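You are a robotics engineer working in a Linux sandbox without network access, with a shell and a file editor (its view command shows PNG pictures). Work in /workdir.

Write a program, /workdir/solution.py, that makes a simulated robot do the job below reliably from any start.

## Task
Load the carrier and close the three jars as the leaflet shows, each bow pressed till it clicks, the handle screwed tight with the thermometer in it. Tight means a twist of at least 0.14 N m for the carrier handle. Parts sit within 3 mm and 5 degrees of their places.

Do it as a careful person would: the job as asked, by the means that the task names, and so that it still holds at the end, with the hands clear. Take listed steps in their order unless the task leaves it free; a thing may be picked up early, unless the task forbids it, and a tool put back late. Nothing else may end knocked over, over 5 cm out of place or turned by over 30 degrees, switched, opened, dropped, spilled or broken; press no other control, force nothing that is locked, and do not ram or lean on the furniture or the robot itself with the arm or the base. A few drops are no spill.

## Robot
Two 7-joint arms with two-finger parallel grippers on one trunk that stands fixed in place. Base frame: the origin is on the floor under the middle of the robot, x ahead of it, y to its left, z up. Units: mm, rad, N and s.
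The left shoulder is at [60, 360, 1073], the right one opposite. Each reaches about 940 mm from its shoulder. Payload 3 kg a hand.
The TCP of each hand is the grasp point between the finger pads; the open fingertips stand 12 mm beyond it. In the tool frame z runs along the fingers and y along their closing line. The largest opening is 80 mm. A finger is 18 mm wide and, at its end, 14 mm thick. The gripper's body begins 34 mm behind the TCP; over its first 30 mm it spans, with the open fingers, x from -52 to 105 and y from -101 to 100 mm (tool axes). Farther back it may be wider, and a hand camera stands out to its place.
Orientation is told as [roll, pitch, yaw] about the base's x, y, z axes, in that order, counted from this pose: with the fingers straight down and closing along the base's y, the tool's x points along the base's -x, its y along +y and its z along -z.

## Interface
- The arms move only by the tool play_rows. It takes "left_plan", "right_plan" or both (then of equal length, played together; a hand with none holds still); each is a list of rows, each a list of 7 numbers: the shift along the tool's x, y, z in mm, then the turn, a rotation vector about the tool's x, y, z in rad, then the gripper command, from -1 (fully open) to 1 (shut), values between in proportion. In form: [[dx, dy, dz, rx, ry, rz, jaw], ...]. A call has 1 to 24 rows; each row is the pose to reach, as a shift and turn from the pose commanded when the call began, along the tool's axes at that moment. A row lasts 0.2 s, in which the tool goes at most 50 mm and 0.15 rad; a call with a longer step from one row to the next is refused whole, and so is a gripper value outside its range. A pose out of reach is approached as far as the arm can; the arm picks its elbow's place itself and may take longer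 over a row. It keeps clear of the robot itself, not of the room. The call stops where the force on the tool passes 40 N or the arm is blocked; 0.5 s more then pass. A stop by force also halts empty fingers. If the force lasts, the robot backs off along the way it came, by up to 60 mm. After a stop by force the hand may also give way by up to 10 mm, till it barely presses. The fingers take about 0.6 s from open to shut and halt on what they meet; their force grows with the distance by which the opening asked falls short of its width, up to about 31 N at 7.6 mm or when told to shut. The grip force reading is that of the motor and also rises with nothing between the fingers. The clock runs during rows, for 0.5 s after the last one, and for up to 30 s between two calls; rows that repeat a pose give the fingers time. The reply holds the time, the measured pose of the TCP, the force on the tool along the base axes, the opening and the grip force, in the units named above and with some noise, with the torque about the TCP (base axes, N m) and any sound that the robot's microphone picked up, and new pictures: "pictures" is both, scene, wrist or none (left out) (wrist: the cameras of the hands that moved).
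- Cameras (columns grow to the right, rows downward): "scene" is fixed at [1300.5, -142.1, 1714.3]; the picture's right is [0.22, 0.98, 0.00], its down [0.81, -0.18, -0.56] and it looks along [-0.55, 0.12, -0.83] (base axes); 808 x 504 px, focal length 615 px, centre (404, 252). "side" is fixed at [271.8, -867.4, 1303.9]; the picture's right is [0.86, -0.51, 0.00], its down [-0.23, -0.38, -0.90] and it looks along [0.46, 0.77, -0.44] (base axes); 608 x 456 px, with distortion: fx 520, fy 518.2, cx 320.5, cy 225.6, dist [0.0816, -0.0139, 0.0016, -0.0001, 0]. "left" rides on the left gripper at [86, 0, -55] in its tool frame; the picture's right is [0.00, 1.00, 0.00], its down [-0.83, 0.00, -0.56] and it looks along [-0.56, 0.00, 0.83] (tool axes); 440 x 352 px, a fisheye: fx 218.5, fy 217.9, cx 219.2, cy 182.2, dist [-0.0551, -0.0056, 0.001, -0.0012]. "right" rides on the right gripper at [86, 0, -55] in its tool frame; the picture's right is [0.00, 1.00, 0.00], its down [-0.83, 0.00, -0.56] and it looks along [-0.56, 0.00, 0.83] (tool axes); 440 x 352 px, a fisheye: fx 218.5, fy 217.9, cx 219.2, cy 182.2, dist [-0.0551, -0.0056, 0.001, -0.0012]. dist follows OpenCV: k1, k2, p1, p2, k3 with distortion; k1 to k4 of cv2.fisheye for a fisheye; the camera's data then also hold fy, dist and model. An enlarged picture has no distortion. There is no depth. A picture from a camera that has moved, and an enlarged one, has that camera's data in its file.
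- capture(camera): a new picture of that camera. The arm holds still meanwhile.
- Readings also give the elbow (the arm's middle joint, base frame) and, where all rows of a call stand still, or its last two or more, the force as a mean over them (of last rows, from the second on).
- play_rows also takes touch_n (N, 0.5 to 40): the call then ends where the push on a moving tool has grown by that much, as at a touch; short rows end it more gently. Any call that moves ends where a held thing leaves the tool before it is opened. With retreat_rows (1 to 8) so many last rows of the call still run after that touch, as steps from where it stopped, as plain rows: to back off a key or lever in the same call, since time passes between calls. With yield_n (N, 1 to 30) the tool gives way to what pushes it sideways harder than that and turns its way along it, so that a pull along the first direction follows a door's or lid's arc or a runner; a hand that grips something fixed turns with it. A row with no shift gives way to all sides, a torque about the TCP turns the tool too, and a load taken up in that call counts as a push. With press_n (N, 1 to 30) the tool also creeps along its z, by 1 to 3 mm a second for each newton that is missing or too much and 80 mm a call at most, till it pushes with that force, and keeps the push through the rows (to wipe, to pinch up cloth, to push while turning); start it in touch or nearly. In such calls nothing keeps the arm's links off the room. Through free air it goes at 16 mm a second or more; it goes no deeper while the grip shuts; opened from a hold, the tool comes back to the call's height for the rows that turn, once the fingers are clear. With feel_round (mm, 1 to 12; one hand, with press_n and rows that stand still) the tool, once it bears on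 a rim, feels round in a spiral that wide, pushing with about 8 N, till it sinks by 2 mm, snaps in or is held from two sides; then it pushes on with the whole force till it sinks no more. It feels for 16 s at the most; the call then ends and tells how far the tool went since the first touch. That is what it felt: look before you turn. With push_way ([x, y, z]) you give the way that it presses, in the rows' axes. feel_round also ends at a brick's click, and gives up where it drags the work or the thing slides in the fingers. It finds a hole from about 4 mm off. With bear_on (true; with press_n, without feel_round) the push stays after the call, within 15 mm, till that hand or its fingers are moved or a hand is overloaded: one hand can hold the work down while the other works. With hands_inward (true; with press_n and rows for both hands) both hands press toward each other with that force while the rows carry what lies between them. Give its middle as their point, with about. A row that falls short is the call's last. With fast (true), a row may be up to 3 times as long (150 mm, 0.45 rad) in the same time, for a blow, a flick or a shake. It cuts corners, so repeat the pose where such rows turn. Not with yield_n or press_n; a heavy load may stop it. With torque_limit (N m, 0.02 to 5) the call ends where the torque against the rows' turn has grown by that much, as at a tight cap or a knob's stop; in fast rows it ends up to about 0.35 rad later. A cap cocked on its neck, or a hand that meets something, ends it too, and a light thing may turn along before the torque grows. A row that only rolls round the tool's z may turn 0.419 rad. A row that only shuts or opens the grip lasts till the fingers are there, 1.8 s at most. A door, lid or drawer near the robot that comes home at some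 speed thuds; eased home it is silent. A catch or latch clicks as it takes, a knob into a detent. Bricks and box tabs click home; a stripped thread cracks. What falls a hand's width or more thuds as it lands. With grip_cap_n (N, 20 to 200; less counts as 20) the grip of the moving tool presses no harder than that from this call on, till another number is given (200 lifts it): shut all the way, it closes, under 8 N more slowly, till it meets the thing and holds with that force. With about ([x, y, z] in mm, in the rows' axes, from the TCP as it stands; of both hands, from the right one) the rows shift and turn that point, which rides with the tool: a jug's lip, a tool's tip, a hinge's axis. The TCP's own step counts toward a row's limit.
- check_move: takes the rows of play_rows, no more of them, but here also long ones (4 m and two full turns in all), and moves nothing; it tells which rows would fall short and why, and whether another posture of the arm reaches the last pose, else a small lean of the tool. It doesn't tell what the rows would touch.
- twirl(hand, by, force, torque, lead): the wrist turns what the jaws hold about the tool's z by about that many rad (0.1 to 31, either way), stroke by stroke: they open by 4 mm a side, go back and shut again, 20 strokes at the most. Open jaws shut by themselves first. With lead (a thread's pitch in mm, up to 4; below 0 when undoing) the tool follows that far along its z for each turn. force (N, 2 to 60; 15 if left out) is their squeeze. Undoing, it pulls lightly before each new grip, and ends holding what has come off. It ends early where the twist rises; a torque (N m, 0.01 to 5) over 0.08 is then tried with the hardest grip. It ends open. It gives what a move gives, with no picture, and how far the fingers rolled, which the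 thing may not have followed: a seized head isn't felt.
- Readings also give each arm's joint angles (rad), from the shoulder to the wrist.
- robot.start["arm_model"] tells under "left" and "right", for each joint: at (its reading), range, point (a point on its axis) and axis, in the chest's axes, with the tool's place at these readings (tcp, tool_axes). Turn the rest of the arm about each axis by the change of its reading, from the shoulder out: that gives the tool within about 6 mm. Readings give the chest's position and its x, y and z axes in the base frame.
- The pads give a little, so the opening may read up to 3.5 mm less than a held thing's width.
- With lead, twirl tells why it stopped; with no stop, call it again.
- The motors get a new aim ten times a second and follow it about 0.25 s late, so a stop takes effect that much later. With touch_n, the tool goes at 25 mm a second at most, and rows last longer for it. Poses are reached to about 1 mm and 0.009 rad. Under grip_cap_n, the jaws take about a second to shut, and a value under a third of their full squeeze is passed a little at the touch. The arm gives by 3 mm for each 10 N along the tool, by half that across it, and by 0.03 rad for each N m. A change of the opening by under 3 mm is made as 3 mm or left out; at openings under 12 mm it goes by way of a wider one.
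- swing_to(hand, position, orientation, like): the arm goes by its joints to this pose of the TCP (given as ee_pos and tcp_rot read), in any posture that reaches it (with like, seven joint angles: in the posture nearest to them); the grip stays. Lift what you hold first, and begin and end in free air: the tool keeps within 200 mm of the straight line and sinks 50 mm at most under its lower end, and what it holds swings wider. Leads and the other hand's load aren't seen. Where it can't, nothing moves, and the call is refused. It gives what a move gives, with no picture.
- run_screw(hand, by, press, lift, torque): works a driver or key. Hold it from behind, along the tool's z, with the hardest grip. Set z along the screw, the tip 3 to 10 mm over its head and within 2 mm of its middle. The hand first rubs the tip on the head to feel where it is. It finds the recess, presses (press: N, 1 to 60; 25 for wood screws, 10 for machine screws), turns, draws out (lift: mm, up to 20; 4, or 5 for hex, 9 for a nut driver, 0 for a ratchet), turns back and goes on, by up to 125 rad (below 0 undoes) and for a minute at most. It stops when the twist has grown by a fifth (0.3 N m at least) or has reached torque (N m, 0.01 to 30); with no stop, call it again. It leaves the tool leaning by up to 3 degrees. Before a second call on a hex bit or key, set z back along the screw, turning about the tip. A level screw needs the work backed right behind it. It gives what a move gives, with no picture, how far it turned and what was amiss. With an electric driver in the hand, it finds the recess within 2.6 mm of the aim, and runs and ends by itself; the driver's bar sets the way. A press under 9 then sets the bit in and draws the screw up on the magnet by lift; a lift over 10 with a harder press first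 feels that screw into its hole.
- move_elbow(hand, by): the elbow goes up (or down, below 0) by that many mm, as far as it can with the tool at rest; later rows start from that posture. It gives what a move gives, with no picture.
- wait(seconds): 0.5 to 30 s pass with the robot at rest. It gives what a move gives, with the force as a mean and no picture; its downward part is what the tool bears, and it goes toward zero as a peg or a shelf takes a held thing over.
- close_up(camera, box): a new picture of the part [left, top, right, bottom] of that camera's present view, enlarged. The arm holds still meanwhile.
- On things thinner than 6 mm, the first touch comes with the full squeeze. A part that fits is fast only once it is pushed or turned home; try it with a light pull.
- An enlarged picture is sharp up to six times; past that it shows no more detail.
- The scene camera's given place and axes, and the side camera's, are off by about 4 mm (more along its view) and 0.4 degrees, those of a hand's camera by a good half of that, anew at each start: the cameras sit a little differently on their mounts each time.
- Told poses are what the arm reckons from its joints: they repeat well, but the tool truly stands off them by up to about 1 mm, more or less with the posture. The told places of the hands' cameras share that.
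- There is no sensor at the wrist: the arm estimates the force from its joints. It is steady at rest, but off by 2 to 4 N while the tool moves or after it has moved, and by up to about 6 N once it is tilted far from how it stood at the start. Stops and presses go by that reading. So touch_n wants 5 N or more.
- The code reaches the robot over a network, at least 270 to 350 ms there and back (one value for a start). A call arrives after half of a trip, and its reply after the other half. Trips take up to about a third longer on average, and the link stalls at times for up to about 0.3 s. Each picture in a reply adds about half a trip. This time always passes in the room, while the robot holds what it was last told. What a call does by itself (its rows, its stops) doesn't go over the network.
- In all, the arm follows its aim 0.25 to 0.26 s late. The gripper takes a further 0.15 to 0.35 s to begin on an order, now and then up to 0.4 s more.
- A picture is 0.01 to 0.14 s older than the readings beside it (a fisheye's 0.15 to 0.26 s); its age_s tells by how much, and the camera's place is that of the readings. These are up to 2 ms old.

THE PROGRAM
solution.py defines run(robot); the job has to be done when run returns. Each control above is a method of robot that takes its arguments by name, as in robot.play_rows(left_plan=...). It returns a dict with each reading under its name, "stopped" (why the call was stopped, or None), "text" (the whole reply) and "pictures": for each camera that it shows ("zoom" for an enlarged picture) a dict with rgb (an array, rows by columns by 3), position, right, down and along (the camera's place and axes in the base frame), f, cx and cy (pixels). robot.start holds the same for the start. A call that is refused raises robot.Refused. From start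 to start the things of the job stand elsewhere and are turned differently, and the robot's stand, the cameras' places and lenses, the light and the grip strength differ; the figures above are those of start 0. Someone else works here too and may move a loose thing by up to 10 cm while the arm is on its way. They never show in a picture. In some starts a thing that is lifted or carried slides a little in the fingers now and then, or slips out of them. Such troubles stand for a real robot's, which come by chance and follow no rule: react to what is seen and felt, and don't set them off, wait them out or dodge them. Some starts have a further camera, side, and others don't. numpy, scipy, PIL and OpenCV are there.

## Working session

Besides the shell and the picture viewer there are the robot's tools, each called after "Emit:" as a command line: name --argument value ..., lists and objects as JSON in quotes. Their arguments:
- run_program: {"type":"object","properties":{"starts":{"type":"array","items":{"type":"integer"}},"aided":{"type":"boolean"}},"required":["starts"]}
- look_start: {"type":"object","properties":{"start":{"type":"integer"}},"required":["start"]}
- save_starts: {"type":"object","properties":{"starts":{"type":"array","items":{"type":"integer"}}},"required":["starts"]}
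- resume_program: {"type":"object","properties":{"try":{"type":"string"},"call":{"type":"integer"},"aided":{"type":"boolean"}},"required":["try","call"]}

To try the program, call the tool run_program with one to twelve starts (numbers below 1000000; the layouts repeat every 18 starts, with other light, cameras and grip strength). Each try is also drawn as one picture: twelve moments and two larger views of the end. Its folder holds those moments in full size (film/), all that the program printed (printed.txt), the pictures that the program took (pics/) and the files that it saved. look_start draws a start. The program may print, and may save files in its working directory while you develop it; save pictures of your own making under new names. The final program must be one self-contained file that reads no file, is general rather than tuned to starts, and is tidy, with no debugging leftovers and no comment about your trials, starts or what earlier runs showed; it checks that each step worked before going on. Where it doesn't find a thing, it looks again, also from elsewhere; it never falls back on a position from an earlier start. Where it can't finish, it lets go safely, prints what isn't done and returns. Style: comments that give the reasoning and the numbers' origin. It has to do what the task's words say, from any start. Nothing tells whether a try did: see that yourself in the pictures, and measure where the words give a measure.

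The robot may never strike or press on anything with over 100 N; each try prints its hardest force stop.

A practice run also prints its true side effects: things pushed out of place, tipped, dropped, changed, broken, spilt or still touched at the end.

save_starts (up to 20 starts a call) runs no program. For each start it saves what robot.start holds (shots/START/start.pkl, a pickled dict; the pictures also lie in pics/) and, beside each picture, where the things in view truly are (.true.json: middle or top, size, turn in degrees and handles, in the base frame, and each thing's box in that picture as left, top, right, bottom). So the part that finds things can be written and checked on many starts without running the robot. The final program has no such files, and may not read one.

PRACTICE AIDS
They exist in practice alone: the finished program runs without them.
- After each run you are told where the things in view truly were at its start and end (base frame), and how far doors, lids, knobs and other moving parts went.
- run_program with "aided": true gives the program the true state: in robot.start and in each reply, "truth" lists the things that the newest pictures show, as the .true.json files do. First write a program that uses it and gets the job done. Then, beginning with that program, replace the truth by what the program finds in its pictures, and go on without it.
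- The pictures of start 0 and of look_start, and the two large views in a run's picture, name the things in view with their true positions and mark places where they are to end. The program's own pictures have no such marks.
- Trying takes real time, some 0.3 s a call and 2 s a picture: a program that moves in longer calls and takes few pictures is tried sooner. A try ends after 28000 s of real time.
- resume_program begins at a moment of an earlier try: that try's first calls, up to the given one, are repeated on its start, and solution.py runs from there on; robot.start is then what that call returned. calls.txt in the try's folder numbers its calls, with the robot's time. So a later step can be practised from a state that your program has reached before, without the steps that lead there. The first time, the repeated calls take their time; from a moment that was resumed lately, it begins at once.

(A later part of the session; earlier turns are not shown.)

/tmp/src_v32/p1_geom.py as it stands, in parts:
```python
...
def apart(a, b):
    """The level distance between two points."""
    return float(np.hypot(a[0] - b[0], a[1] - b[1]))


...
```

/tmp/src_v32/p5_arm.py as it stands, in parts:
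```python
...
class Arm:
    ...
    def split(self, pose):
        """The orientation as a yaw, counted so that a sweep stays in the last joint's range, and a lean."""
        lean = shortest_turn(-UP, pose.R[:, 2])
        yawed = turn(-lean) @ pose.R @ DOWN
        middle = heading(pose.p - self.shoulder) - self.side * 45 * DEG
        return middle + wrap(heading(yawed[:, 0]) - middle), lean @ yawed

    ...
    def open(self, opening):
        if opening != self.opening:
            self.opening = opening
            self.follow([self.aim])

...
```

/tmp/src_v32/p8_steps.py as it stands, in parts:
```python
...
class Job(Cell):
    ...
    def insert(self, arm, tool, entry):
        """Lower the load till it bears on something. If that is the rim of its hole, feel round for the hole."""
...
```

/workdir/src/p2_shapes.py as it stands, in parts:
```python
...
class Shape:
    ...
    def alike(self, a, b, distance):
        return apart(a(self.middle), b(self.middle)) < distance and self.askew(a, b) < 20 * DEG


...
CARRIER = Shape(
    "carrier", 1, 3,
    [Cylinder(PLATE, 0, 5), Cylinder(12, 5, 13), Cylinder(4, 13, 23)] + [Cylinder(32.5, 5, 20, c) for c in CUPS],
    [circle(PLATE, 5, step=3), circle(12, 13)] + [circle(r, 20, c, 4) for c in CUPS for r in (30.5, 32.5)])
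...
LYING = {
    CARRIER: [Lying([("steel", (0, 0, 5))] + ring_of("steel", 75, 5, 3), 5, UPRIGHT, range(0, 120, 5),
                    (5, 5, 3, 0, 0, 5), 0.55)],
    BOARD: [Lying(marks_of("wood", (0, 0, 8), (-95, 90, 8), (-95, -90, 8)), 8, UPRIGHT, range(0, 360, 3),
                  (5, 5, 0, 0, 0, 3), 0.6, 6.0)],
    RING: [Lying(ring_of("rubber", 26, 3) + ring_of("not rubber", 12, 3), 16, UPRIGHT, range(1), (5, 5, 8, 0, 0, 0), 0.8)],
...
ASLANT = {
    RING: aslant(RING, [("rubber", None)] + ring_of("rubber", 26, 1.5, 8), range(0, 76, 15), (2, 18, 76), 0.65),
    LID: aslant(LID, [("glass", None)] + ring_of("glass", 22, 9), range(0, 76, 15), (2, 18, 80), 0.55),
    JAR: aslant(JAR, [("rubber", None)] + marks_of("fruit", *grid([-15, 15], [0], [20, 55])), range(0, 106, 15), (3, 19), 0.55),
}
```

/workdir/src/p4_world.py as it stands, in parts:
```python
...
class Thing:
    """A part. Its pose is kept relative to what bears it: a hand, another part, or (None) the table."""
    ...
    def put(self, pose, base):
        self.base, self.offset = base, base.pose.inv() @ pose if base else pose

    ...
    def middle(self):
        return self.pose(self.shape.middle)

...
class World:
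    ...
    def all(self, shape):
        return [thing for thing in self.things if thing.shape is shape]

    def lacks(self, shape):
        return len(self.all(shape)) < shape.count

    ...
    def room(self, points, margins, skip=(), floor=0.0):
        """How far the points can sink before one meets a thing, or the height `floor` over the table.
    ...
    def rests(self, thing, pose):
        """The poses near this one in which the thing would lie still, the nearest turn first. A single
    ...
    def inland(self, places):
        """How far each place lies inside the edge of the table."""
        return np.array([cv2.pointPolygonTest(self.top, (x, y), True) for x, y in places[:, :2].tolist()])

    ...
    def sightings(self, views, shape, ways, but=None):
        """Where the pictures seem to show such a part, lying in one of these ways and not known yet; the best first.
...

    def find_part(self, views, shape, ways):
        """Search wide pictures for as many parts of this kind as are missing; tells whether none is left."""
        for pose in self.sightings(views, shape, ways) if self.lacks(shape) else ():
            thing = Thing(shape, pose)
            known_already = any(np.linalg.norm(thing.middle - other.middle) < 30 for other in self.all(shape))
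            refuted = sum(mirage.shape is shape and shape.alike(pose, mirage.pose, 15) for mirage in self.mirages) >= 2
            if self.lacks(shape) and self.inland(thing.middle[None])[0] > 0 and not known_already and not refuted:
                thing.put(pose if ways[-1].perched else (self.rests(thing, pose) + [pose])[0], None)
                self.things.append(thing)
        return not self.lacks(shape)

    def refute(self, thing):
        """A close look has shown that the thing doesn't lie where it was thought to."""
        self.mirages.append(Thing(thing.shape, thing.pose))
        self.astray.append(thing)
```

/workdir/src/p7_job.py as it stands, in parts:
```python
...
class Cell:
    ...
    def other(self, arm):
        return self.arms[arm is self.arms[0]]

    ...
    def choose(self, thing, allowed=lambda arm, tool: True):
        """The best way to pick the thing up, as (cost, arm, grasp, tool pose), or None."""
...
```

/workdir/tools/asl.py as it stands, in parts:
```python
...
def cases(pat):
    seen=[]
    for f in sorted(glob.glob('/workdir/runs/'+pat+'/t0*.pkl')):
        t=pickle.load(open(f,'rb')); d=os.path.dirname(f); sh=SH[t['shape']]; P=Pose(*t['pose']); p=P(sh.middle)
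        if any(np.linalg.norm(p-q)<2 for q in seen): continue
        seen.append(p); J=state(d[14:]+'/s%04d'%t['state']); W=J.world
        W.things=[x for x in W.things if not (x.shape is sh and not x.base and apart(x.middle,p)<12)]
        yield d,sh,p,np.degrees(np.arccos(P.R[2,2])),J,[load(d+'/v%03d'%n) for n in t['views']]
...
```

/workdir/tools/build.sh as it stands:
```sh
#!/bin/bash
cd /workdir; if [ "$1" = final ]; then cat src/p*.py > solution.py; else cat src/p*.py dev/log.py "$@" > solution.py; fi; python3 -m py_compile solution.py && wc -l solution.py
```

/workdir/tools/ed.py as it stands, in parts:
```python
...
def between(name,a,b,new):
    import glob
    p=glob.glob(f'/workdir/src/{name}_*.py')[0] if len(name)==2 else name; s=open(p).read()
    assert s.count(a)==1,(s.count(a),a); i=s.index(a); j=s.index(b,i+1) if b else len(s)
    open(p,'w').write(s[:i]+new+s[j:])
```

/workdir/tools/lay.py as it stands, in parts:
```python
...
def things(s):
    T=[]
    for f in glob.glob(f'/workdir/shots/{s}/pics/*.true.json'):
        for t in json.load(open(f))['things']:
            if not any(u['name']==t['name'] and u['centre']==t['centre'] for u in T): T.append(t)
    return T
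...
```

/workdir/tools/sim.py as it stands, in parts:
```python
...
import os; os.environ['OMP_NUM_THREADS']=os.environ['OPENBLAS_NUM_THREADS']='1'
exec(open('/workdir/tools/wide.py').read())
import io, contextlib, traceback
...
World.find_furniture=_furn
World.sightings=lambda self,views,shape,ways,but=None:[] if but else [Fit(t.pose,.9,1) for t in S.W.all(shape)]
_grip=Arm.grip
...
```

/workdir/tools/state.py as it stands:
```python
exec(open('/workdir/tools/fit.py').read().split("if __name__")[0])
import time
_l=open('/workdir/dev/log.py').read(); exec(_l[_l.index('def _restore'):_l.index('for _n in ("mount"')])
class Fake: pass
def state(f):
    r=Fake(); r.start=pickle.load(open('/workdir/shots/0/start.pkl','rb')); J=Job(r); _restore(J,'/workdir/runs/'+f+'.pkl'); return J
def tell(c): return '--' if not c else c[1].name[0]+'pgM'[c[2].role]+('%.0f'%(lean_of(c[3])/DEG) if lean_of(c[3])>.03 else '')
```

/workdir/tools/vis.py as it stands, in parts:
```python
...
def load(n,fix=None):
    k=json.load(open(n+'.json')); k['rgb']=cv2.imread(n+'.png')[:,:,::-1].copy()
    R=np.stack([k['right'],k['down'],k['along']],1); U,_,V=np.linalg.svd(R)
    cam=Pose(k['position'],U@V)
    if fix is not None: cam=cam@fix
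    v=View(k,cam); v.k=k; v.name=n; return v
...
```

```bash
cd /workdir && cat src/p8_steps.py; cat dev/log.py dev/drop2.py dev/drop.py
```

```text
# ---------------------------------------------------------------- the job


class Job(Cell):
    def __init__(self, robot):
        super().__init__(robot)
        self.seats = seats()

    def run(self):
        for arm in self.arms:
            arm.park()
        self.persist(lambda: self.explore() or True)
        for seat in self.seats:
            self.persist(lambda: self.mount(seat))

    def persist(self, step):
        """Repeat the step till it tells that it is through, and start anew from a safe state after each trouble."""
        troubles, shaken = 0, False
        for _ in range(40):
            try:
                if shaken:
                    self.recover()
                    shaken = False
                if step():
                    return
            except Trouble as trouble:
                troubles, shaken = troubles + 1, True
                print(f"again: {trouble}")
                if troubles == 8:
                    break
        raise Trouble("a step fails again and again")

    def recover(self):
        """Get both hands up from the table, and look for what has gone astray."""
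        for arm in self.arms:
            arm.travel(arm.aim)
        self.find_strays()

    def holder(self):
        return next((arm for arm in self.arms if arm.load), None)

    # -- taking and putting down

    def pick(self, things, allowed=lambda arm, tool: True):
        """Grip the one of these things that is easiest to take. Gives the arm, or None if it only got nearer."""
        choices = [(choice, thing) for thing in things if (choice := self.choose(thing, allowed))]
        if not choices:
            thing = things[0]
            if self.sight_lying(self.visit(thing), thing) and not self.choose(thing, allowed):
                self.make_room(thing, allowed)
            return None
        (_, arm, grasp, tool), thing = min(choices, key=lambda c: c[0][0])
        self.use(arm).travel(hover(tool))
        arm.open(grasp.opening)
        choice = self.sight_lying(arm, thing) and self.choose(thing, allowed)
        if not choice or choice[1] is not arm:
            return None
        _, _, grasp, tool = choice
        arm.open(grasp.opening)
        arm.travel(tool)
        try:
            # Quickly while only the fingers are among the things, and slowly for the last 12 mm.
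            touched = arm.feel(tool.raised(12), 8, 10) or arm.feel(tool, 8, 3)
            if touched and arm.pose.p[2] > tool.p[2] + 2.5:
                raise Trouble(f"the {arm.name} hand met something over the {thing.shape.name}")
            self.centre_on(arm, thing)
            arm.grip(thing, grasp)
        except Trouble:
            self.failed.append(tool)
            raise
        return arm

    def centre_on(self, arm, thing):
        """A last look before the grip, as someone may have moved the thing while the hand came down.
        From so near less of its outline matches, but at an empty place under 0.3 does."""
        fit = self.gaze(arm, thing)[1](thing.pose, np.minimum(at_rest(thing.shape, thing.pose), 2))
        shift = (fit.pose(thing.pose.local(arm.aim.p)) - arm.aim.p) * (1, 1, 0)
        if fit.match < 0.35 or np.linalg.norm(shift) > 4:
            self.world.refute(thing)
            raise Trouble(f"the {thing.shape.name} isn't between the fingers")
        if fit.match >= MATCH:
            thing.put(fit.pose, None)
            if np.linalg.norm(shift) > 1.5:
                arm.feel(arm.aim.moved(shift), 8, 2)

    def make_room(self, thing, allowed):
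        """Take away a loose thing that is in the hand's way."""
        known = self.world.things
        near = sorted((other for other in known if other.shape in GRASPS and other.shape is not CARRIER
                       and other is not thing and not other.base), key=lambda other: apart(other.middle, thing.middle))[:4]
        for others in (list(some) for count in (1, 2, 4) for some in itertools.combinations(near, count)):
            self.world.things = [other for other in known if other not in others]
            helps = self.choose(thing, allowed)
            self.world.things = known
            if helps and any(map(self.choose, others)):
                arm = self.pick(others)
                return arm and self.put_aside(arm)
        raise Trouble(f"there is no way to take the {thing.shape.name}")

    def put_aside(self, arm):
        arm.travel(arm.aim)
        thing, tool = arm.load, self.resting_pose(arm)
        arm.travel(tool)
        if not arm.feel(tool.raised(12), 8, 10):
            arm.feel(tool, 6, 2)
        arm.release()
        arm.travel(arm.aim)
        if not self.world.rests(thing, thing.pose):
            self.lose(thing)

    def hand_over(self, giver):
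        taker, thing = self.other(giver), giver.load
        giver.travel(self.meeting(giver))
        grasp, tool = self.taking(taker, thing.pose, thing.shape)
        taker.open(grasp.opening)
        taker.travel(tool @ Pose((0, 0, -60)))
        try:
            self.sight_held(taker, thing)
            grasp, tool = self.taking(taker, thing.pose, thing.shape)
            taker.settle(tool @ Pose((0, 0, -25)))
            if taker.feel(tool, 8, 4):
                raise Trouble(f"the {taker.name} hand met something at the handover")
            taker.grip(thing, grasp)
            giver.release(opening=min(80, giver.grasp.opening + 10))
        finally:
            spare = giver if taker.load else taker
            spare.withdraw()
            spare.park()

    # -- the carrier

    def handy(self, carrier_pose, spare):
        """Whether both arms reach all cups with upright hands (795 mm from a shoulder), with so much to spare."""
        return all(apart(cup, arm.shoulder) < 795 - spare for cup in carrier_pose(CUPS) for arm in self.arms)

    def fetch_carrier(self, carrier):
        """Take the next step towards sliding the carrier to where both arms can work on it."""
        start = carrier.pose.p
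        options = []
        goals = grid(np.arange(600.0, 760, 10), np.arange(-120.0, 121, 10), [start[2]])
        others = [thing for thing in self.world.things if thing is not carrier and not thing.base]
        for goal in goals[self.world.inland(goals) > PLATE + 25]:
            if self.handy(Pose(goal, carrier.pose.R), 15):
                gaps = [(from_stretch(thing.skin, start, goal).min(), thing) for thing in others]
                blockers = [thing for gap, thing in gaps if gap < LANE and thing.shape in GRASPS]
                squeeze = max([PLATE + 15 - gap for gap, thing in gaps if thing.shape not in GRASPS] + [0])
                options.append((apart(start, goal) + 100 * len(blockers) + 100 * squeeze, goal, blockers))
        if not options:
            raise Trouble("there is no place for the carrier that both arms reach")
        _, goal, blockers = min(options, key=lambda option: option[0])
        self.lane = (start, goal)

        def can_slide(arm, tool):
            way = arm.way(tool, tool.moved(goal - start), 15)
            moving = [thing for thing in self.world.things if carrier in (thing, thing.base)]
            return arm.reaches(way[-1]) and all(arm.room(pose, 20, 8, moving) > 1 for pose in way)

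        if blockers:
            self.pick(blockers)
        elif arm := self.pick([carrier], can_slide):
            try:
                arm.feel(arm.aim.moved((goal - carrier.pose.p) * (1, 1, 0)), 15, 5)
            finally:
                arm.release()
                carrier.put(Pose((*carrier.pose.p[:2], TABLE), turn(heading(carrier.pose.R[:, 0]) * UP)), None)
            arm.travel(self.lookout(arm, carrier.middle, 0))
            self.sight_carrier(arm)

    # -- the leaflet's steps

    def mount(self, seat):
        """Take the next step towards filling this seat; tells whether it is filled."""
        if seat.thing:
            return True
        arm, carrier = self.holder(), self.the(CARRIER)
        # The carrier is slid by an empty cup, so that has to be done before the last jar goes in.
        if seat.shape is JAR and not self.handy(carrier.pose, 5):
            return self.put_aside(arm) if arm else self.fetch_carrier(carrier)
        self.lane = None
        if not arm:
            for idle in self.arms:
                idle.straighten()
            self.take_next(seat.shape)
        elif arm.load.shape is HANDLE and np.linalg.norm(arm.load.pose.p - carrier.pose(seat.pose.p)) < 9:
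            self.screw(arm, seat)
        elif arm.grasp.role == MOVE or arm.load.shape is not seat.shape or arm.tries == 2:
            self.put_aside(arm)
        elif arm.grasp.role == GIVE:
            self.hand_over(arm)
        else:
            self.put_on(arm, seat)
        return False

    def take_next(self, shape):
        """Pick up a part of this kind. One that lies on the carrier comes first, unless it sits right after all."""
        things = self.loose(shape)
        for thing in things:
            if apart(thing.middle, self.the(CARRIER).middle) < PLATE:
                arm = self.visit(thing)
                if self.sight_lying(arm, thing) and not self.sits(arm, thing) and not self.line_up(arm, thing):
                    self.pick([thing])
                return
        self.pick(things)

    def line_up(self, arm, thing):
        """A ring that has caught on a jar's neck is as wide as the flange under it: a pinch across both,
        from the side to which it hangs, lines it up, and it drops. Tells whether this was such a ring."""
        for seat in self.seats:
            seated = self.the(CARRIER).pose @ seat.pose
            if thing.shape is seat.shape is RING and np.linalg.norm(thing.pose.p - seated.p) < 12:
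                hangs = heading(thing.pose((0, 0, 26)) - seated.p)
                tool = min((Pose(seated.p + 4 * UP, turn((hangs + side * np.pi / 2) * UP) @ DOWN) for side in (-1, 1)),
                           key=lambda tool: abs(arm.twist(tool)))
                arm.open(78)
                arm.travel(tool)
                if not arm.feel(tool, 8, 4):
                    arm.open(0)
                    arm.open(78)
                self.check(arm, thing, seated)
                return True
        return False

    def put_on(self, arm, seat):
        thing, carrier = arm.load, self.the(CARRIER)
        arm.tries, seat.fastened = arm.tries + 1, False
        place = seat.pose @ self.placing(arm, carrier.pose @ seat.pose)

        def goal():
            return carrier.pose @ place @ thing.offset.inv()

        arm.travel(goal().raised(seat.entry + 20))
        self.sight_carrier(arm)
        self.sight_held(arm, thing)
        tool = goal()
        if not arm.reaches(tool):
            raise Trouble("the carrier has moved out of reach")
        arm.glide(tool.raised(max(arm.aim.p[2] - tool.p[2], seat.entry + 20)))
        if arm.feel(tool.raised(seat.entry + 8), 8, 10):
            raise Trouble(f"the {thing.shape.name} met something over its place")
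        arm.settle(tool.raised(seat.entry + 4))
        if seat.shape is HANDLE:
            return self.insert(arm, tool.raised(THREAD), seat.entry - THREAD)
        if seat.shape is RING:
            self.drop_ring(arm, tool)
        elif seat.shape is BOW:
            self.press_bow(arm, tool)
            seat.fastened = True
        else:
            self.insert(arm, tool, seat.entry)
        arm.release(opening=12 if seat.shape is RING else None)
        self.check(arm, thing, carrier.pose @ place)

    def insert(self, arm, tool, entry):
        """Lower the load till it bears on something. If that is the rim of its hole, feel round for the hole."""
        rim = tool.p[2] + min(entry / 2, 7)
        arm.feel(tool.raised(-5), 6, 2)
        if arm.pose.p[2] > rim:
            arm.follow([arm.aim] * 3, press_n=8, feel_round=4)
            arm.glide(arm.aim.raised(0.5))
            arm.feel(arm.aim.raised(tool.p[2] - 5 - arm.aim.p[2]), 6, 2)
        if arm.pose.p[2] > rim:
            raise Trouble(f"the {arm.load.shape.name} doesn't go in")

    def drop_ring(self, arm, tool):
        """The finger inside the ring can't pass the jar's mouth, so the ring is let go just over it."""
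        arm.settle(tool.raised(0.8 - arm.room(tool, arm.span(), 2, [arm.load])))

    def press_bow(self, arm, tool):
        """Press in steps till the hooks click under the jar's flange; a catch takes 25 N at the most."""
        arm.feel(tool, 6, 2)
        for _ in range(16):
            if "snap" in self.link.readings["text"]:
                break
            if arm.reading("wrist_force")[2] > 32:
                raise Trouble("the bow doesn't click")
            arm.follow([arm.aim.raised(-1.5)])
        else:
            raise Trouble("the bow doesn't click")
        arm.follow([arm.aim.raised(arm.pose.p[2] - arm.aim.p[2])])      # the arm has given way: unload it

    def screw(self, arm, seat):
        """Run the handle down its thread (1.25 mm a turn), then tighten it."""
        handle, grasp = arm.load, arm.grasp
        try:
            for _ in range(4):
                reply = self.link.call("twirl", hand=arm.name, by=12, force=25, torque=0.2, lead=1.25)
                arm.aim, arm.opening = arm.pose, round(arm.reading("gripper_width"))
                if reply["stopped"]:
                    break
        finally:
            arm.release()       # or the next rise would lift the carrier
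        # The strokes may have dragged the carrier a little, and left the wrist anywhere in its range.
        arm.travel(arm.aim.raised(40))
        seated = self.sight_carrier(arm).pose @ seat.pose
        handle.put(seated, None)
        tool = min((seated @ spin @ grasp.pose for spin in HANDLE.spins), key=lambda tool: abs(arm.twist(tool)))
        arm.travel(tool)
        if arm.feel(tool, 8, 5):
            raise Trouble("the hand met something over the handle")
        seat.fastened = self.tighten(arm, grasp)
        self.check(arm, handle, seated)

    def tighten(self, arm, grasp):
        """One stroke, with a push that keeps the carrier from turning along. Tells whether the twist stood clear of
        both the 0.14 N m asked for and the reading's noise (0.1): it stopped the stroke, or showed on letting go."""
        try:
            arm.open(0)
            stopped = arm.follow([arm.aim @ Pose(R=turn(0.03 * k * UP)) for k in range(1, 21)], press_n=10, torque_limit=0.4)
            twist, held = arm.reading("torque")[2], abs(arm.reading("gripper_width") - grasp.width) < 3.5
        finally:
            arm.open(grasp.opening)
        return held and (stopped or twist - arm.reading("torque")[2] > 0.3)

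    def check(self, arm, thing, seated):
        arm.travel(arm.aim.raised(60))
        thing.put(seated, None)
        if not (self.sight(arm, thing, (1.5, 1.5, 1, 1, 1, 2), ANYHOW) and self.sits(arm, thing)):
            raise Trouble(f"the {thing.shape.name} doesn't sit right")

    def sits(self, arm, thing):
        """Count the part, just sighted, as mounted if it sits within the 3 mm and 5 degrees asked for,
        less the pictures' own error. A part that has fallen into another empty seat will do there."""
        shape, carrier = thing.shape, self.sight_carrier(arm)
        for seat in self.seats:
            if seat.shape is shape and not seat.thing and (seat.fastened or shape not in (BOW, HANDLE)):
                seated = carrier.pose @ seat.pose
                miss = max(np.linalg.norm(thing.middle - seated(shape.middle)) / 2.5, shape.askew(thing.pose, seated) / (4 * DEG))
                # Pulling at a fastened part would lift what it holds, so that stays even if it is a little off.
                if miss < (3 if seat.fastened else 1):
                    if miss > 1.2:
                        print(f"not right: the {shape.name} is fastened, but sits off its place")
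                    seat.thing = thing
                    thing.put(seated, carrier)
                    return True
        return False

    def stand_down(self):
        """Put down what is still held, and take the hands away."""
        for step in (self.recover, lambda: self.holder() and self.put_aside(self.holder()), *(arm.park for arm in self.arms)):
            try:
                step()
            except Trouble as trouble:
                print(f"while letting go: {trouble}")


def run(robot):
    job = Job(robot)
    try:
        job.run()
    except Trouble as trouble:
        print(f"stopped: {trouble}")
    job.stand_down()
    undone = [seat.shape.name for seat in job.seats if not seat.thing]
    print("not done: " + ", ".join(undone) if undone else "done")


# ======== development log
import json, pickle, time as _time, traceback
_LOG = open("log.txt", "w"); _N = [0, 0]; _LINK = [None]
def log(*a): print(*a, file=_LOG, flush=True)
def _r(v, n=1): return np.round(np.asarray(v, float), n).tolist()
_call = Link.call
def _logged_call(self, name, **kw):
    _LINK[0] = self
    r = _call(self, name, **kw); _N[0] += 1
    if name != "close_up":
        h = kw.get("hand") or ("left" if "left_plan" in kw else "right"); plan = kw.get(h + "_plan")
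        extra = [l for l in r["text"].split("\n") if not l.startswith(("left_", "right_", "time", "chest", "left joints", "right joints", "stopped", "truth"))]
        log(f"    c{_N[0]} t={r['time']:.0f} {h[0]} {name if not plan else len(plan)} {({k: v for k, v in kw.items() if 'plan' not in k}) or ''} p={_r(r[h + '_ee_pos'])} r={_r(np.array(r[h + '_tcp_rot']) / DEG, 0)} F={_r(r[h + '_wrist_force'])} Tz={r[h + '_torque'][2]} w={r[h + '_gripper_width']} J={_r(np.array(r[h + '_joint angles'])[[1, 2, 6]])}", ("STOP " + r["stopped"][:110]) if r["stopped"] else "", " | ".join(extra)[:200])
    return r
Link.call = _logged_call
_vinit = View.__init__
def _view_init(self, picture, camera):
    _vinit(self, picture, camera); _N[1] += 1; self.n = _N[1]; self.raw = picture["rgb"]
    cv2.imwrite(f"v{self.n:03d}.png", picture["rgb"][:, :, ::-1])
    json.dump(dict(f=picture["f"], cx=picture["cx"], cy=picture["cy"], position=camera.p.tolist(), right=camera.R[:, 0].tolist(), down=camera.R[:, 1].tolist(), along=camera.R[:, 2].tolist()), open(f"v{self.n:03d}.json", "w"))
View.__init__ = _view_init
_track = track
def track(view, shape, guess, loose, pivot, screens):
    t0 = _time.process_time(); fit = _track(view, shape, guess, loose, pivot, screens)
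    log(f"  v{view.n:03d} {shape.name} loose={_r(loose)} m={fit.match:.2f}/{fit.shown:.1f} at={_r(fit.pose(shape.middle))} d={_r(fit.pose(shape.middle) - guess(shape.middle))} rot={_r(turn_of(fit.pose.R @ guess.R.T) / DEG)} {_time.process_time() - t0:.1f}s")
    flat = lambda P: (P.p, P.R)
    pickle.dump(dict(shape=shape.name, guess=flat(guess), loose=loose, pivot=pivot, fit=flat(fit.pose), match=fit.match, stage=_STAGE[:], screens=[(flat(p), type(s).__name__, flat(s.pose), s.half) for p, s in screens]), open(f"v{view.n:03d}.pkl", "ab"))
    return fit
_STAGE = []
def _say(a):
    if isinstance(a, Arm): return a.name
    if isinstance(a, Thing): return f"{a.shape.name}@{_r(a.middle, 0)}"
    if isinstance(a, (Seat,)): return a.shape.name
    if isinstance(a, Shape): return a.name
    if isinstance(a, list): return ",".join(_say(x) for x in a).strip(",")
    return ""
def _wrap(cls, name, after=None):
    f = getattr(cls, name)
    def g(self, *a, **k):
        log(f"{name} " + " ".join(_say(x) for x in a)); _STAGE.append(name)
        try: r = f(self, *a, **k)
        except Trouble as t:
            if not getattr(t, "told", 0): log(f"TROUBLE in {name} after c{_N[0]}: {t}"); t.told = 1
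            raise
        finally: _STAGE.pop()
        if after: after(self, r, *a)
        return r
    setattr(cls, name, g)
for _n in "explore lose recover make_room put_aside hand_over put_on insert press_bow screw tighten line_up check stand_down sight_held visit".split(): _wrap(Job, _n)
_wrap(Job, "calibrate", lambda s, r, arm: log("  lens", _r(arm.lens.p), _r(turn_of(arm.lens.R) / DEG, 2)))
_wrap(Job, "pick", lambda s, arm, *a: arm and log(f"  GOT {_say(arm.load)} {arm.name} role={arm.grasp.role} spot={_r(arm.grasp.spot)} lean={lean_of(arm.pose) / DEG:.0f} w={arm.reading('gripper_width')} in tool {_r(arm.load.offset(arm.grasp.spot))}"))
_wrap(Job, "fetch_carrier", lambda s, r, *a: log("  lane", s.lane and _r(s.lane, 0)))
_wrap(World, "find_part", lambda s, r, v, sh, w: log("  things", f"v{v[-1].n} ways={len(w)}", " ".join(_say(t) + f"/{np.arccos(t.pose.R[2, 2]) / DEG:.0f}" for t in s.all(sh) if not t.base)))
def _dump(J):
    T = J.world.things + [t for t in J.world.astray if t not in J.world.things]; flat = lambda P: (P.p, P.R)
    ref = lambda b: None if b is None else b.name if isinstance(b, Arm) else T.index(b)
    gi = lambda g: g and next((s.name, G.index(g)) for s, G in GRASPS.items() if g in G)
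    pickle.dump(dict(things=[(t.shape.name, ref(t.base), flat(t.offset)) for t in T], top=J.world.top, lane=J.lane, astray=[ref(t) for t in J.world.astray],
        seats=[(ref(s.thing), s.fastened) for s in J.seats], arms=[(flat(a.aim), a.opening, flat(a.lens), ref(a.load), gi(a.grasp), a.tries) for a in J.arms],
        model=J.link.readings["arm_model"]), open(f"s{_N[0]:04d}.pkl", "wb"))
def _restore(J, file):
    d = pickle.load(open(file, "rb")); SH = {s.name: s for s in (*LYING, LEAFLET)}
    T = J.world.things = [Thing(SH[n], Pose(*o)) for n, _, o in d["things"]]
    ref = lambda b: None if b is None else J.arms[b == "right"] if isinstance(b, str) else T[b]
    for t, (_, b, _) in zip(T, d["things"]): t.base = ref(b)
    J.world.top, J.lane, J.world.astray = d["top"], d["lane"], [ref(t) for t in d["astray"]]
    for s, (t, sec) in zip(J.seats, d["seats"]): s.thing, s.fastened = ref(t), sec
    for a, (aim, op, lens, load, g, tries) in zip(J.arms, d["arms"]):
        a.aim, a.opening, a.lens, a.load, a.grasp, a.tries = Pose(*aim), op, Pose(*lens), ref(load), g and GRASPS[SH[g[0]]][g[1]], tries
    return d
for _n in ("mount", "recover"):
    def _g(self, *a, _f=getattr(Job, _n)):
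        _dump(self); return _f(self, *a)
    setattr(Job, _n, _g)
RESUME = None; UNTIL = None
_jobrun = Job.run
def _resumed(self):
    if not RESUME:
        for arm in self.arms: arm.park()
        self.persist(lambda: self.explore() or True)
    else:
        _restore(self, RESUME); _N[0] = int(RESUME[-8:-4])
        if self.world.astray: self.persist(lambda: self.recover() or True)
    for seat in self.seats[:UNTIL]:
        self.persist(lambda: self.mount(seat))
Job.run = _resumed
_run = run
def run(robot):
    if RESUME: robot.start.setdefault("arm_model", pickle.load(open(RESUME, "rb"))["model"])
    try: _run(robot)
    except Exception:
        log(traceback.format_exc()); print(traceback.format_exc()[-600:])
    log("END", _N)

# ======== development only: let go of parts near the carrier; with the aid, the truth replaces a failed search
_RNG = np.random.default_rng(int(_time.time() * 1000) % 2 ** 31)
CHANCE = dict(jar=0.2, ring=0.5, lid=0.8, bow=0.0, handle=0, thermometer=0, carrier=0); NEAR = 140; UNTIL = 9
_PLAN = {}; _COUNT = {}
_grip0 = Arm.grip
def _grip(self, thing, grasp):
    _grip0(self, thing, grasp); _PLAN.pop(self.name, None)
    if _RNG.random() < CHANCE[thing.shape.name] and _COUNT.get(thing.shape, 0) < 3: _PLAN[self.name] = 1
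Arm.grip = _grip
_follow0 = Arm.follow
def _follow(self, poses, **stops):
    if _PLAN.get(self.name) and self.load and not stops and len(poses) > 4 and "put_on" in _STAGE:
        c = _JOB[0].world.all(CARRIER)[0].middle
        ks = [k for k in range(3, min(len(poses) - 1, 20)) if apart((poses[k] @ self.load.offset)(self.load.shape.middle), c) < NEAR]
        if ks:
            del _PLAN[self.name]; _COUNT[self.load.shape] = _COUNT.get(self.load.shape, 0) + 1
            k = max(1, int(_RNG.choice(ks)) - 2); poses = poses[:k + 4]; o = min(80, self.grasp.width + 6)
            rows = [[*self.aim.local(p.p).tolist(), *turn_of(self.aim.R.T @ p.R).tolist(), 1 if i < k else 1 - o / 40] for i, p in enumerate(poses)]
            log(f"DROP {self.load.shape.name} from {_r(self.load.middle, 0)} row {k}")
            self.link.call("play_rows", **{f"{self.name}_plan": rows}); self.aim = self.pose; self.opening = round(o)
            self.check_hold("left the tool")
    return _follow0(self, poses, **stops)
Arm.follow = _follow
_JOB = [None]; _init0 = Job.__init__
def _init(self, robot): _init0(self, robot); _JOB[0] = self
Job.__init__ = _init
_lose0 = Job.lose; _SEEN = []
_ov0 = Cell.overview
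def _ov(self, *a):
    r = _ov0(self, *a); tr = self.link.readings.get("truth") or []; _SEEN.append((r[1].n, tr["things"] if isinstance(tr, dict) else tr)); return r
Cell.overview = _ov
def _lose(self, thing):
    _SEEN.clear(); shape = thing.shape; W = self.world; before = [o for o in W.all(shape) if o is not thing]; _lose0(self, thing)
    word = {JAR: "apricots", RING: "ring", LID: "lid"}.get(shape); c = W.all(CARRIER)[0].middle
    lost = [t for _, T in _SEEN for t in T if t["name"].split()[-1] == word and all(np.linalg.norm(t["centre"] - o.middle) > 8 for o in before)]
    new = [o for o in W.all(shape) if o not in before]
    if lost:
        t = lost[0]; p = np.array(t["centre"], float); R = turn(EX * t["tilt"] * DEG)
        log(f"TRUTH {shape.name} {_r(p, 0)} tilt={t['tilt']} r={apart(p, c):.0f} v{_SEEN[0][0]}+{len(_SEEN)}", *[f"err={_r(o.middle - p, 0)} tilt={np.arccos(o.pose.R[2, 2]) / DEG:.0f}" for o in new] or ["MISS"])
        _dump(self); pickle.dump(dict(shape=shape.name, pose=(p - R @ shape.middle, R), views=[n for n, _ in _SEEN], state=_N[0]), open(f"t{_N[0]:04d}.pkl", "wb"))
Job.lose = _lose
_persist0 = Job.persist
def _persist(self, step):
    try: _persist0(self, step)
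    except Trouble as t:
        seat = next(s for s in self.seats if not s.thing); log("GAVE UP", seat.shape.name)
        if seat.shape is not RING: raise
        self.stand_down(); seat.thing = Thing(BOW, Pose((0, 0, 0))); seat.thing.base = self.world.all(CARRIER)[0]; seat.thing.offset = Pose((0, 0, -100)); self.world.things.append(seat.thing); self.world.astray = []
Job.persist = _persist

# ======== development only: let go of parts in mid-carry, to practise the recovery
_RNG = np.random.default_rng(int(_time.time() * 1000) % 2 ** 31)
CHANCE = dict(jar=0.35, ring=0.35, lid=0.3, bow=0.4, handle=0.5, thermometer=0.5, carrier=0)
_PLAN = {}
_grip0 = Arm.grip
def _grip(self, thing, grasp):
    _grip0(self, thing, grasp)
    _PLAN.pop(self.name, None)
    if _RNG.random() < CHANCE[thing.shape.name] * (0.4 if thing.middle[2] > 830 else 1):
        _PLAN[self.name] = int(_RNG.choice([1, 2, 2, 3, 3, 4, 5, 7]))
Arm.grip = _grip
_follow0 = Arm.follow
def _follow(self, poses, **stops):
    k = _PLAN.get(self.name)
    if k is not None and self.load and not stops and len(poses) > 2 and not any(a.load is self.load for a in _JOB[0].arms if a is not self):
        del _PLAN[self.name]
        k = min(k, len(poses) - 2); poses = poses[:k + 4]; o = min(80, self.grasp.width + 6)
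        rows = [[*self.aim.local(p.p).tolist(), *turn_of(self.aim.R.T @ p.R).tolist(), 1 if i < k else 1 - o / 40] for i, p in enumerate(poses)]
        log(f"DROP {self.load.shape.name} from {_r(self.load.middle, 0)} row {k}")
        self.link.call("play_rows", **{f"{self.name}_plan": rows}); self.aim = self.pose; self.opening = round(o)
        self.check_hold("left the tool")
    return _follow0(self, poses, **stops)
Arm.follow = _follow
_JOB = [None]; _init0 = Job.__init__
def _init(self, robot): _init0(self, robot); _JOB[0] = self
Job.__init__ = _init
```

```bash
cd /workdir && sed -i "s#exec(open('/workdir/tools/wide.py').read())#exec(open('/workdir/tools/wide.py').read().split('if __name__')[0])#" tools/sim.py && head -c 1500 tools/wide.py; echo; cat tools/asl.py; cat tools/ed.py; cat tools/sum.sh; (timeout 550 python3 tools/sim.py 0 8 > /tmp/simA.txt 2>&1 & timeout 550 python3 tools/sim.py 9 17 > /tmp/simB.txt 2>&1; wait); cat /tmp/simA.txt /tmp/simB.txt | cut -c1-300
```

```text
exec(open('/workdir/tools/state.py').read())
sys.path.insert(0,'/workdir/tools'); import lay,re
def surveys(pat):
    for d in sorted(glob.glob('/workdir/runs/'+pat)):
        ds=sorted(glob.glob(d+'/s0*.pkl'))
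        if not ds or not os.path.exists(d+'/v008.png') or int(ds[0][-8:-4])>60: continue
        J=state(ds[0][14:-4]); s=int(d.split('start')[1])
        yield d,s,J,[load(d+'/v%03d'%i,J.arms[i>4].lens) for i in range(1,9)]
def evaluate(pat,shapes):
    for d,s,J,V in surveys(pat):
        T=[truth_pose(t) for t in lay.things(s%18)]; out=[]
        for sh in shapes:
            tr=[g(sh.middle) for k,g in T if k is sh]; order=list(LYING)
            known=[t.pose(k) for t in J.world.things if t.shape is not BOARD and (t.shape is LEAFLET or order.index(t.shape)<order.index(sh)) for k in t.shape.skins]
            for ly in LYING[sh][:1]:
                F=[f for v in V for f in search(v,sh,ly,v.cover(known))]
                good=[max([f.match*f.shown for f in F if apart(f.pose(sh.middle),p)<8]+[0]) for p in tr]
                bad=max([f.match*f.shown for f in F if all(apart(f.pose(sh.middle),p)>20 for p in tr) and J.world.inland(f.pose(sh.middle)[None])[0]>0]+[0])
                out.append('%s %.2f/%.2f'%(sh.name[:4],min(good),bad))
        print(d[14:],*out,flush=True)
if __name__=='__main__': evaluate(sys.argv[1],[SH[n] for n in sys.argv[2:]])

exec(open('/workdir/tools/state.py').read())
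def cases(pat):
    seen=[]
    for f in sorted(glob.glob('/workdir/runs/'+pat+'/t0*.pkl')):
        t=pickle.load(open(f,'rb')); d=os.path.dirname(f); sh=SH[t['shape']]; P=Pose(*t['pose']); p=P(sh.middle)
        if any(np.linalg.norm(p-q)<2 for q in seen): continue
        seen.append(p); J=state(d[14:]+'/s%04d'%t['state']); W=J.world
        W.things=[x for x in W.things if not (x.shape is sh and not x.base and apart(x.middle,p)<12)]
        yield d,sh,p,np.degrees(np.arccos(P.R[2,2])),J,[load(d+'/v%03d'%n) for n in t['views']]
if __name__=='__main__':
  ims=[]
  for d,sh,p,tilt,J,V in cases(sys.argv[1]):
    W=J.world
    if apart(p,W.all(CARRIER)[0].middle)>125: continue
    known=[t.pose(s) for t in W.things if t.shape not in (BOARD,CARRIER) for s in t.shape.skins]; t0=time.time()
    F=sorted([(f,v) for ly in ASLANT[sh] for v in V for f in search(v,sh,ly,v.cover(known))],key=lambda x:-x[0].match)
    print(d[14:],sh.name,p.astype(int),'tilt %.0f'%tilt,'%.0fs'%(time.time()-t0),*['%.2f v%s %s %.0f@%.0f;'%(f.match,v.name[-2:],(f.pose(sh.middle)-p).round().astype(int).tolist(),np.degrees(np.arccos(f.pose.R[2,2])),heading(f.pose.R[:,2])/DEG) for f,v in F[:4]],'far %.2f'%max([f.match for f,v in F if apart(f.pose(sh.middle),p)>20]+[0]),flush=True)
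    for f,v in F[:1]:
        c=np.clip(v.project(p).astype(int),70,370); ims.append(draw(v,[(sh,f.pose)],2)[2*c[1]-140:2*c[1]+140,2*c[0]-140:2*c[0]+140])
  sheet(ims,6)
def sub(name,*pairs):
    import glob
    p=glob.glob(f'/workdir/src/{name}_*.py')[0] if len(name)==2 else name; s=open(p).read()
    for a,b in zip(pairs[::2],pairs[1::2]):
        assert s.count(a)==1,(s.count(a),a)
        s=s.replace(a,b)
    open(p,'w').write(s)
def between(name,a,b,new):
    import glob
    p=glob.glob(f'/workdir/src/{name}_*.py')[0] if len(name)==2 else name; s=open(p).read()
    assert s.count(a)==1,(s.count(a),a); i=s.index(a); j=s.index(b,i+1) if b else len(s)
    open(p,'w').write(s[:i]+new+s[j:])
#!/bin/bash
# tools/sum.sh RUNPREFIX : troubles and outcome per start
for d in $(ls -d /workdir/runs/$1_start* | sort -V); do echo "== $(basename $d) $(tail -1 $d/printed.txt | cut -c1-120) | maxJ3 $(grep -o 'J=\[[^]]*\]' $d/log.txt | tr -d 'J=[] ' | awk -F, '{a=$2<0?-$2:$2; if(a>m)m=a} END{print m}')"; grep "^TROUBLE\|^Traceback\|^[A-Za-z]*Error" $d/log.txt | cut -c9-150 | head -${2:-5}; done
Traceback (most recent call last):
  File "/workdir/tools/sim.py", line 123, in <module>
    for seed in range(a[0],a[1]+1): one(seed,a[2],a[3])
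                                    ~~~^^^^^^^^^^^^^^^^
  File "/workdir/tools/sim.py", line 118, in one
    sh=next(x.shape for x in J.seats if not x.thing); C=J.world.all(CARRIER)[0]
                                                        ~~~~~~~~~~~~~~~~~~~~^^^
IndexError: list index out of range
Traceback (most recent call last):
  File "/workdir/tools/sim.py", line 123, in <module>
    for seed in range(a[0],a[1]+1): one(seed,a[2],a[3])
                                    ~~~^^^^^^^^^^^^^^^^
  File "/workdir/tools/sim.py", line 118, in one
    sh=next(x.shape for x in J.seats if not x.thing); C=J.world.all(CARRIER)[0]
                                                        ~~~~~~~~~~~~~~~~~~~~^^^
IndexError: list index out of range
```

```bash
cd /workdir && sed -i 's#\[\] if but else \[Fit(t.pose,.9,1) for t in S.W.all(shape)\]#[] if but else [t.pose for t in S.W.all(shape)]#' tools/sim.py && (timeout 560 python3 tools/sim.py 0 8 > /tmp/simA.txt 2>&1 & timeout 560 python3 tools/sim.py 9 17 > /tmp/simB.txt 2>&1; wait); cat /tmp/simA.txt /tmp/simB.txt | cut -c1-300
```

```text
0 ok 334 picks 21 10s [] []
1 ok 305 picks 19 8s [] []
2 ok 330 picks 20 11s [] []
3 ok 295 picks 18 8s [] []
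4 ok 298 picks 18 8s [] []
5 ok 283 picks 17 7s [] []
6 FAIL 424 picks 17 8s [] ['no handle is to be seen']
7 ok 264 picks 16 7s [] []
8 ok 297 picks 18 9s [] []
9 ok 309 picks 19 9s [] []
10 FAIL 398 picks 16 7s [] ['no handle is to be seen']
11 ok 281 picks 17 7s [] []
12 ok 313 picks 19 9s [] []
13 ok 290 picks 18 8s [] []
14 ok 256 picks 15 7s [] []
15 ok 293 picks 18 9s [] []
16 ok 281 picks 17 8s [] []
17 ok 304 picks 18 9s [] []
```

```bash
cd /workdir && python3 - <<'E'
import glob,pickle,collections
BASE={}
for d in sorted(glob.glob('/workdir/runs/0[23]*_start*')):
    ds=sorted(glob.glob(d+'/s0*.pkl'))
    if ds and int(ds[0][-8:-4])<45: BASE[int(d.split('start')[1])%18]=ds[0]
for k in sorted(BASE):
    d=pickle.load(open(BASE[k],'rb')); c=collections.Counter(n for n,_,_ in d['things'])
    print(k,BASE[k][14:],sum(c.values()), [n for n in ('handle','thermometer') if not c[n]])
E
cat tools/state.py; cat tools/lost.py; ls runs | tail -30
```

```text
0 032_start0/s0033.pkl 17 []
1 031_start1/s0033.pkl 17 []
2 032_start2/s0033.pkl 17 []
3 031_start3/s0033.pkl 17 []
4 032_start4/s0033.pkl 17 []
5 031_start5/s0033.pkl 17 []
6 031_start6/s0033.pkl 16 ['handle']
7 032_start7/s0033.pkl 17 []
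8 030_start26/s0033.pkl 17 []
9 031_start9/s0033.pkl 17 []
10 031_start10/s0033.pkl 16 ['handle']
11 030_start29/s0033.pkl 17 []
12 025_start12/s0033.pkl 17 []
13 031_start13/s0040.pkl 17 []
14 025_start14/s0033.pkl 17 []
15 025_start15/s0033.pkl 17 []
16 025_start16/s0033.pkl 17 []
17 031_start17/s0033.pkl 17 []
exec(open('/workdir/tools/fit.py').read().split("if __name__")[0])
import time
_l=open('/workdir/dev/log.py').read(); exec(_l[_l.index('def _restore'):_l.index('for _n in ("mount"')])
class Fake: pass
def state(f):
    r=Fake(); r.start=pickle.load(open('/workdir/shots/0/start.pkl','rb')); J=Job(r); _restore(J,'/workdir/runs/'+f+'.pkl'); return J
def tell(c): return '--' if not c else c[1].name[0]+'pgM'[c[2].role]+('%.0f'%(lean_of(c[3])/DEG) if lean_of(c[3])>.03 else '')
# for each "lose" in the logs: the wide views taken, and where the part was then gripped
exec(open('/workdir/tools/state.py').read())
import re
def episodes(pat,kind):
    for d in sorted(glob.glob('/workdir/runs/'+pat)):
        if not os.path.exists(d+'/log.txt'): continue
        lines=open(d+'/log.txt').read().split('\n'); dumps=sorted(int(f[-8:-4]) for f in glob.glob(d+'/s0*.pkl'))
        tracked={int(f[-7:-4]) for f in glob.glob(d+'/v*.pkl')}; call=view=0; open_=None
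        for l in lines:
            if m:=re.match(r'    c(\d+)',l): call=int(m[1])
            if m:=re.match(r'  v(\d+)',l): view=int(m[1])
            if l.startswith('lose '+kind) and not open_:
                ws=[]; n=view+1
                while n not in tracked and os.path.exists(d+'/v%03d.png'%n): ws.append(n); n+=1
                open_=(d,max(k for k in dumps if k<=call),ws,np.array(eval(l.split('@')[1])))
            if open_ and l.startswith('  GOT '+kind):
                p=np.array(eval(l.split('@')[1].split(']')[0]+']'))
                if open_[2]: yield (*open_,p)
                open_=None
def rate(pat,kind,most=3):
    sh=SH[kind]
    for d,k,ws,near,p in episodes(pat,kind):
        J=state(d[14:]+'/s%04d'%k); W=J.world; gone=W.astray or [min((t for t in W.all(sh) if not t.base),key=lambda t:apart(t.middle,near),default=None)]
        W.things=[t for t in W.things if t not in gone]; out=[]
        known=[t.pose(s) for t in W.things if t.shape is not BOARD for s in t.shape.skins]
        for n in ws[:most]:
            v=load(d+'/v%03d'%n); row=[]
            for ly in LYING[sh]:
                F=[f for f in search(v,sh,ly,v.cover(known)) if W.inland(f.pose(sh.middle)[None])[0]>0 and all(apart(f.pose(sh.middle),t.middle)>30 for t in W.all(sh))]
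                row.append('%.2f/%.2f'%(max([f.match for f in F if apart(f.pose(sh.middle),p)<12]+[0]),max([f.match for f in F if apart(f.pose(sh.middle),p)>25]+[0])))
            out.append('v%d '%n+' '.join(row).replace('0.00','-').replace('0.','.'))
        print(d[14:],p.astype(int),*out,sep=' | ',flush=True)
if __name__=='__main__':
    for kind in sys.argv[2:]: print(kind); rate(sys.argv[1],kind)
028_start12
029_start8
030_start18
030_start19
030_start20
030_start21
030_start22
030_start23
030_start24
030_start25
030_start26
030_start27
030_start28
030_start29
031_start0
031_start1
031_start10
031_start13
031_start17
031_start2
031_start3
031_start4
031_start5
031_start6
031_start7
031_start9
032_start0
032_start2
032_start4
032_start7
```

```bash
cd /workdir && python3 - <<'E'
import sys; sys.path.insert(0,'tools'); from ed import *
between('p4','    def find_part(','    def refute','''    def find_part(self, views, shape, ways):
        """Search wide pictures for as many parts of this kind as are missing; tells whether none is left."""
        for pose in self.sightings(views, shape, ways) if self.lacks(shape) else ():
            thing = Thing(shape, pose)
            known_already = any(np.linalg.norm(thing.middle - other.middle) < 30 for other in self.all(shape))
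            refuted = sum(mirage.shape is shape and shape.alike(pose, mirage.pose, 15) for mirage in self.mirages) >= 2
            if self.lacks(shape) and self.inland(thing.middle[None])[0] > 0 and not known_already and not refuted:
                if not ways[-1].perched:
                    thing.put((self.rests(thing, pose) + [pose])[0], None)
                if ways[-1].perched or not self.in_carrier(thing):
                    self.things.append(thing)
        return not self.lacks(shape)

    def in_carrier(self, thing):
        """Whether the thing would lie deep in the carrier's steel, as it seems to when it lies on top."""
        skip = [other for other in self.things if other.shape is not CARRIER]
        return self.room(thing.skin, np.zeros(len(thing.skin)), skip, floor=-20) < -12

''')
E
cat > /tmp/t1.py <<'E'
exec(open('/workdir/tools/asl.py').read().split("if __name__")[0])
for d,sh,p,tilt,J,V in cases(sys.argv[1]):
    W=J.world; C=W.all(CARRIER)[0]
    W.things=[x for x in W.things if not (x.shape is sh and not x.base and apart(x.middle,p)<40)]
    before=list(W.things); t0=time.time(); how='-'
    if not W.lacks(sh): print(d[14:],sh.name,'not lacking'); continue
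    for name,ways in (('L',LYING),('A',ASLANT)):
        if W.find_part(V,sh,ways[sh]): how=name; break
    new=[x for x in W.things if x not in before]
    print(d[14:],sh.name,p.astype(int),'tilt %.0f r %.0f'%(tilt,apart(p,C.middle)),len(V),how,[((x.middle-p).round().astype(int).tolist(),round(np.degrees(np.arccos(x.pose.R[2,2]))),tell(J.choose(x))) for x in new],'%.0fs'%(time.time()-t0),flush=True)
E
timeout 570 python3 /tmp/t1.py '03[12]_*'
```

```text
032_start0 jar [791  98 778] tilt 0 r 182 1 L [([3, 2, 1], 0, 'lp')] 0s
032_start0 ring [ 649 -187  748] tilt 167 r 148 1 L [([0, 3, 2], 0, 'rp')] 0s
032_start0 ring [ 647 -166  746] tilt 172 r 128 3 L [([0, 1, 4], 0, 'rp10')] 1s
032_start0 ring [ 736 -222  757] tilt 15 r 192 1 L [([1, 0, 2], 0, 'rp')] 0s
032_start0 ring [ 646 -165  741] tilt 180 r 127 3 L [([41, 17, 6], 0, 'rM30'), ([1, 2, 9], 0, 'rM20')] 3s
032_start2 ring [ 628 -153  766] tilt 61 r 95 3 A [([2, 0, 0], 61, 'rp51')] 2s
032_start2 ring [ 708 -139  746] tilt 171 r 91 3 L [([3, -1, 1], 0, 'rM30')] 1s/tmp/t1.py:10: RuntimeWarning: invalid value encountered in arccos
  print(d[14:],sh.name,p.astype(int),'tilt %.0f r %.0f'%(tilt,apart(p,C.middle)),len(V),how,[((x.middle-p).round().astype(int).tolist(),round(np.degrees(np.arccos(x.pose.R[2,2]))),tell(J.choose(x))) for x in new],'%.0fs'%(time.time()-t0),flush=True)
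Traceback (most recent call last):
  File "/tmp/t1.py", line 10, in <module>
    print(d[14:],sh.name,p.astype(int),'tilt %.0f r %.0f'%(tilt,apart(p,C.middle)),len(V),how,[((x.middle-p).round().astype(int).tolist(),round(np.degrees(np.arccos(x.pose.R[2,2]))),tell(J.choose(x))) for x in new],'%.0fs'%(time.time()-t0),flush=True)
                                                                                                                                          ~~~~~^^^^^^^^^^^^^^^^^^^^^^^^^^^^^^^^^^^^^^
ValueError: cannot convert float NaN to integer
```

```bash
cd /workdir && sed -i 's/np.arccos(x.pose.R\[2,2\])/np.arccos(np.clip(x.pose.R[2,2],-1,1))/' /tmp/t1.py && timeout 570 python3 /tmp/t1.py '032_start[247]'; sed -i 's/np.arccos(o.pose.R\[2, 2\])/np.arccos(np.clip(o.pose.R[2, 2], -1, 1))/' dev/drop2.py; tools/build.sh dev/drop2.py
```

```text
032_start2 ring [ 628 -153  766] tilt 61 r 95 3 A [([2, 0, 0], 61, 'rp51')] 3s
032_start2 ring [ 708 -139  746] tilt 171 r 91 3 L [([3, -1, 1], 0, 'rM30')] 1s
032_start2 ring [ 768 -214  749] tilt 15 r 186 1 L [([2, 1, 1], 0, 'rp')] 0s
032_start2 ring [ 737 -172  744] tilt 5 r 134 1 L [([2, 1, 6], 0, 'rp')] 0s
032_start2 ring [ 710 -140  746] tilt 172 r 93 3 L [([2, 0, 1], 0, 'rM30')] 2s
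032_start4 lid [619 120 746] tilt 0 r 178 1 L [([-1, 0, 1], 0, 'lp')] 0s
032_start4 jar [646 -39 798] tilt 0 r 40 3 A [([0, -3, -1], 2, 'rp')] 12s
032_start4 jar [651 -75 782] tilt 70 r 62 3 A [([0, 0, -2], 74, 'rg16')] 11s
032_start7 ring [ 668 -104  749] tilt 15 r 124 3 L [([1, 1, 1], 0, 'rM20')] 1s
032_start7 ring [ 727 -115  749] tilt 0 r 142 1 L [([1, 1, 1], 0, 'rp')] 0s
032_start7 ring [ 729 -115  749] tilt 0 r 143 1 L [([1, 1, 1], 0, 'rp')] 0s
032_start7 ring [690 -61 766] tilt 50 r 81 3 A [([2, 0, 0], 49, 'rp39')] 6s
1909 solution.py
```

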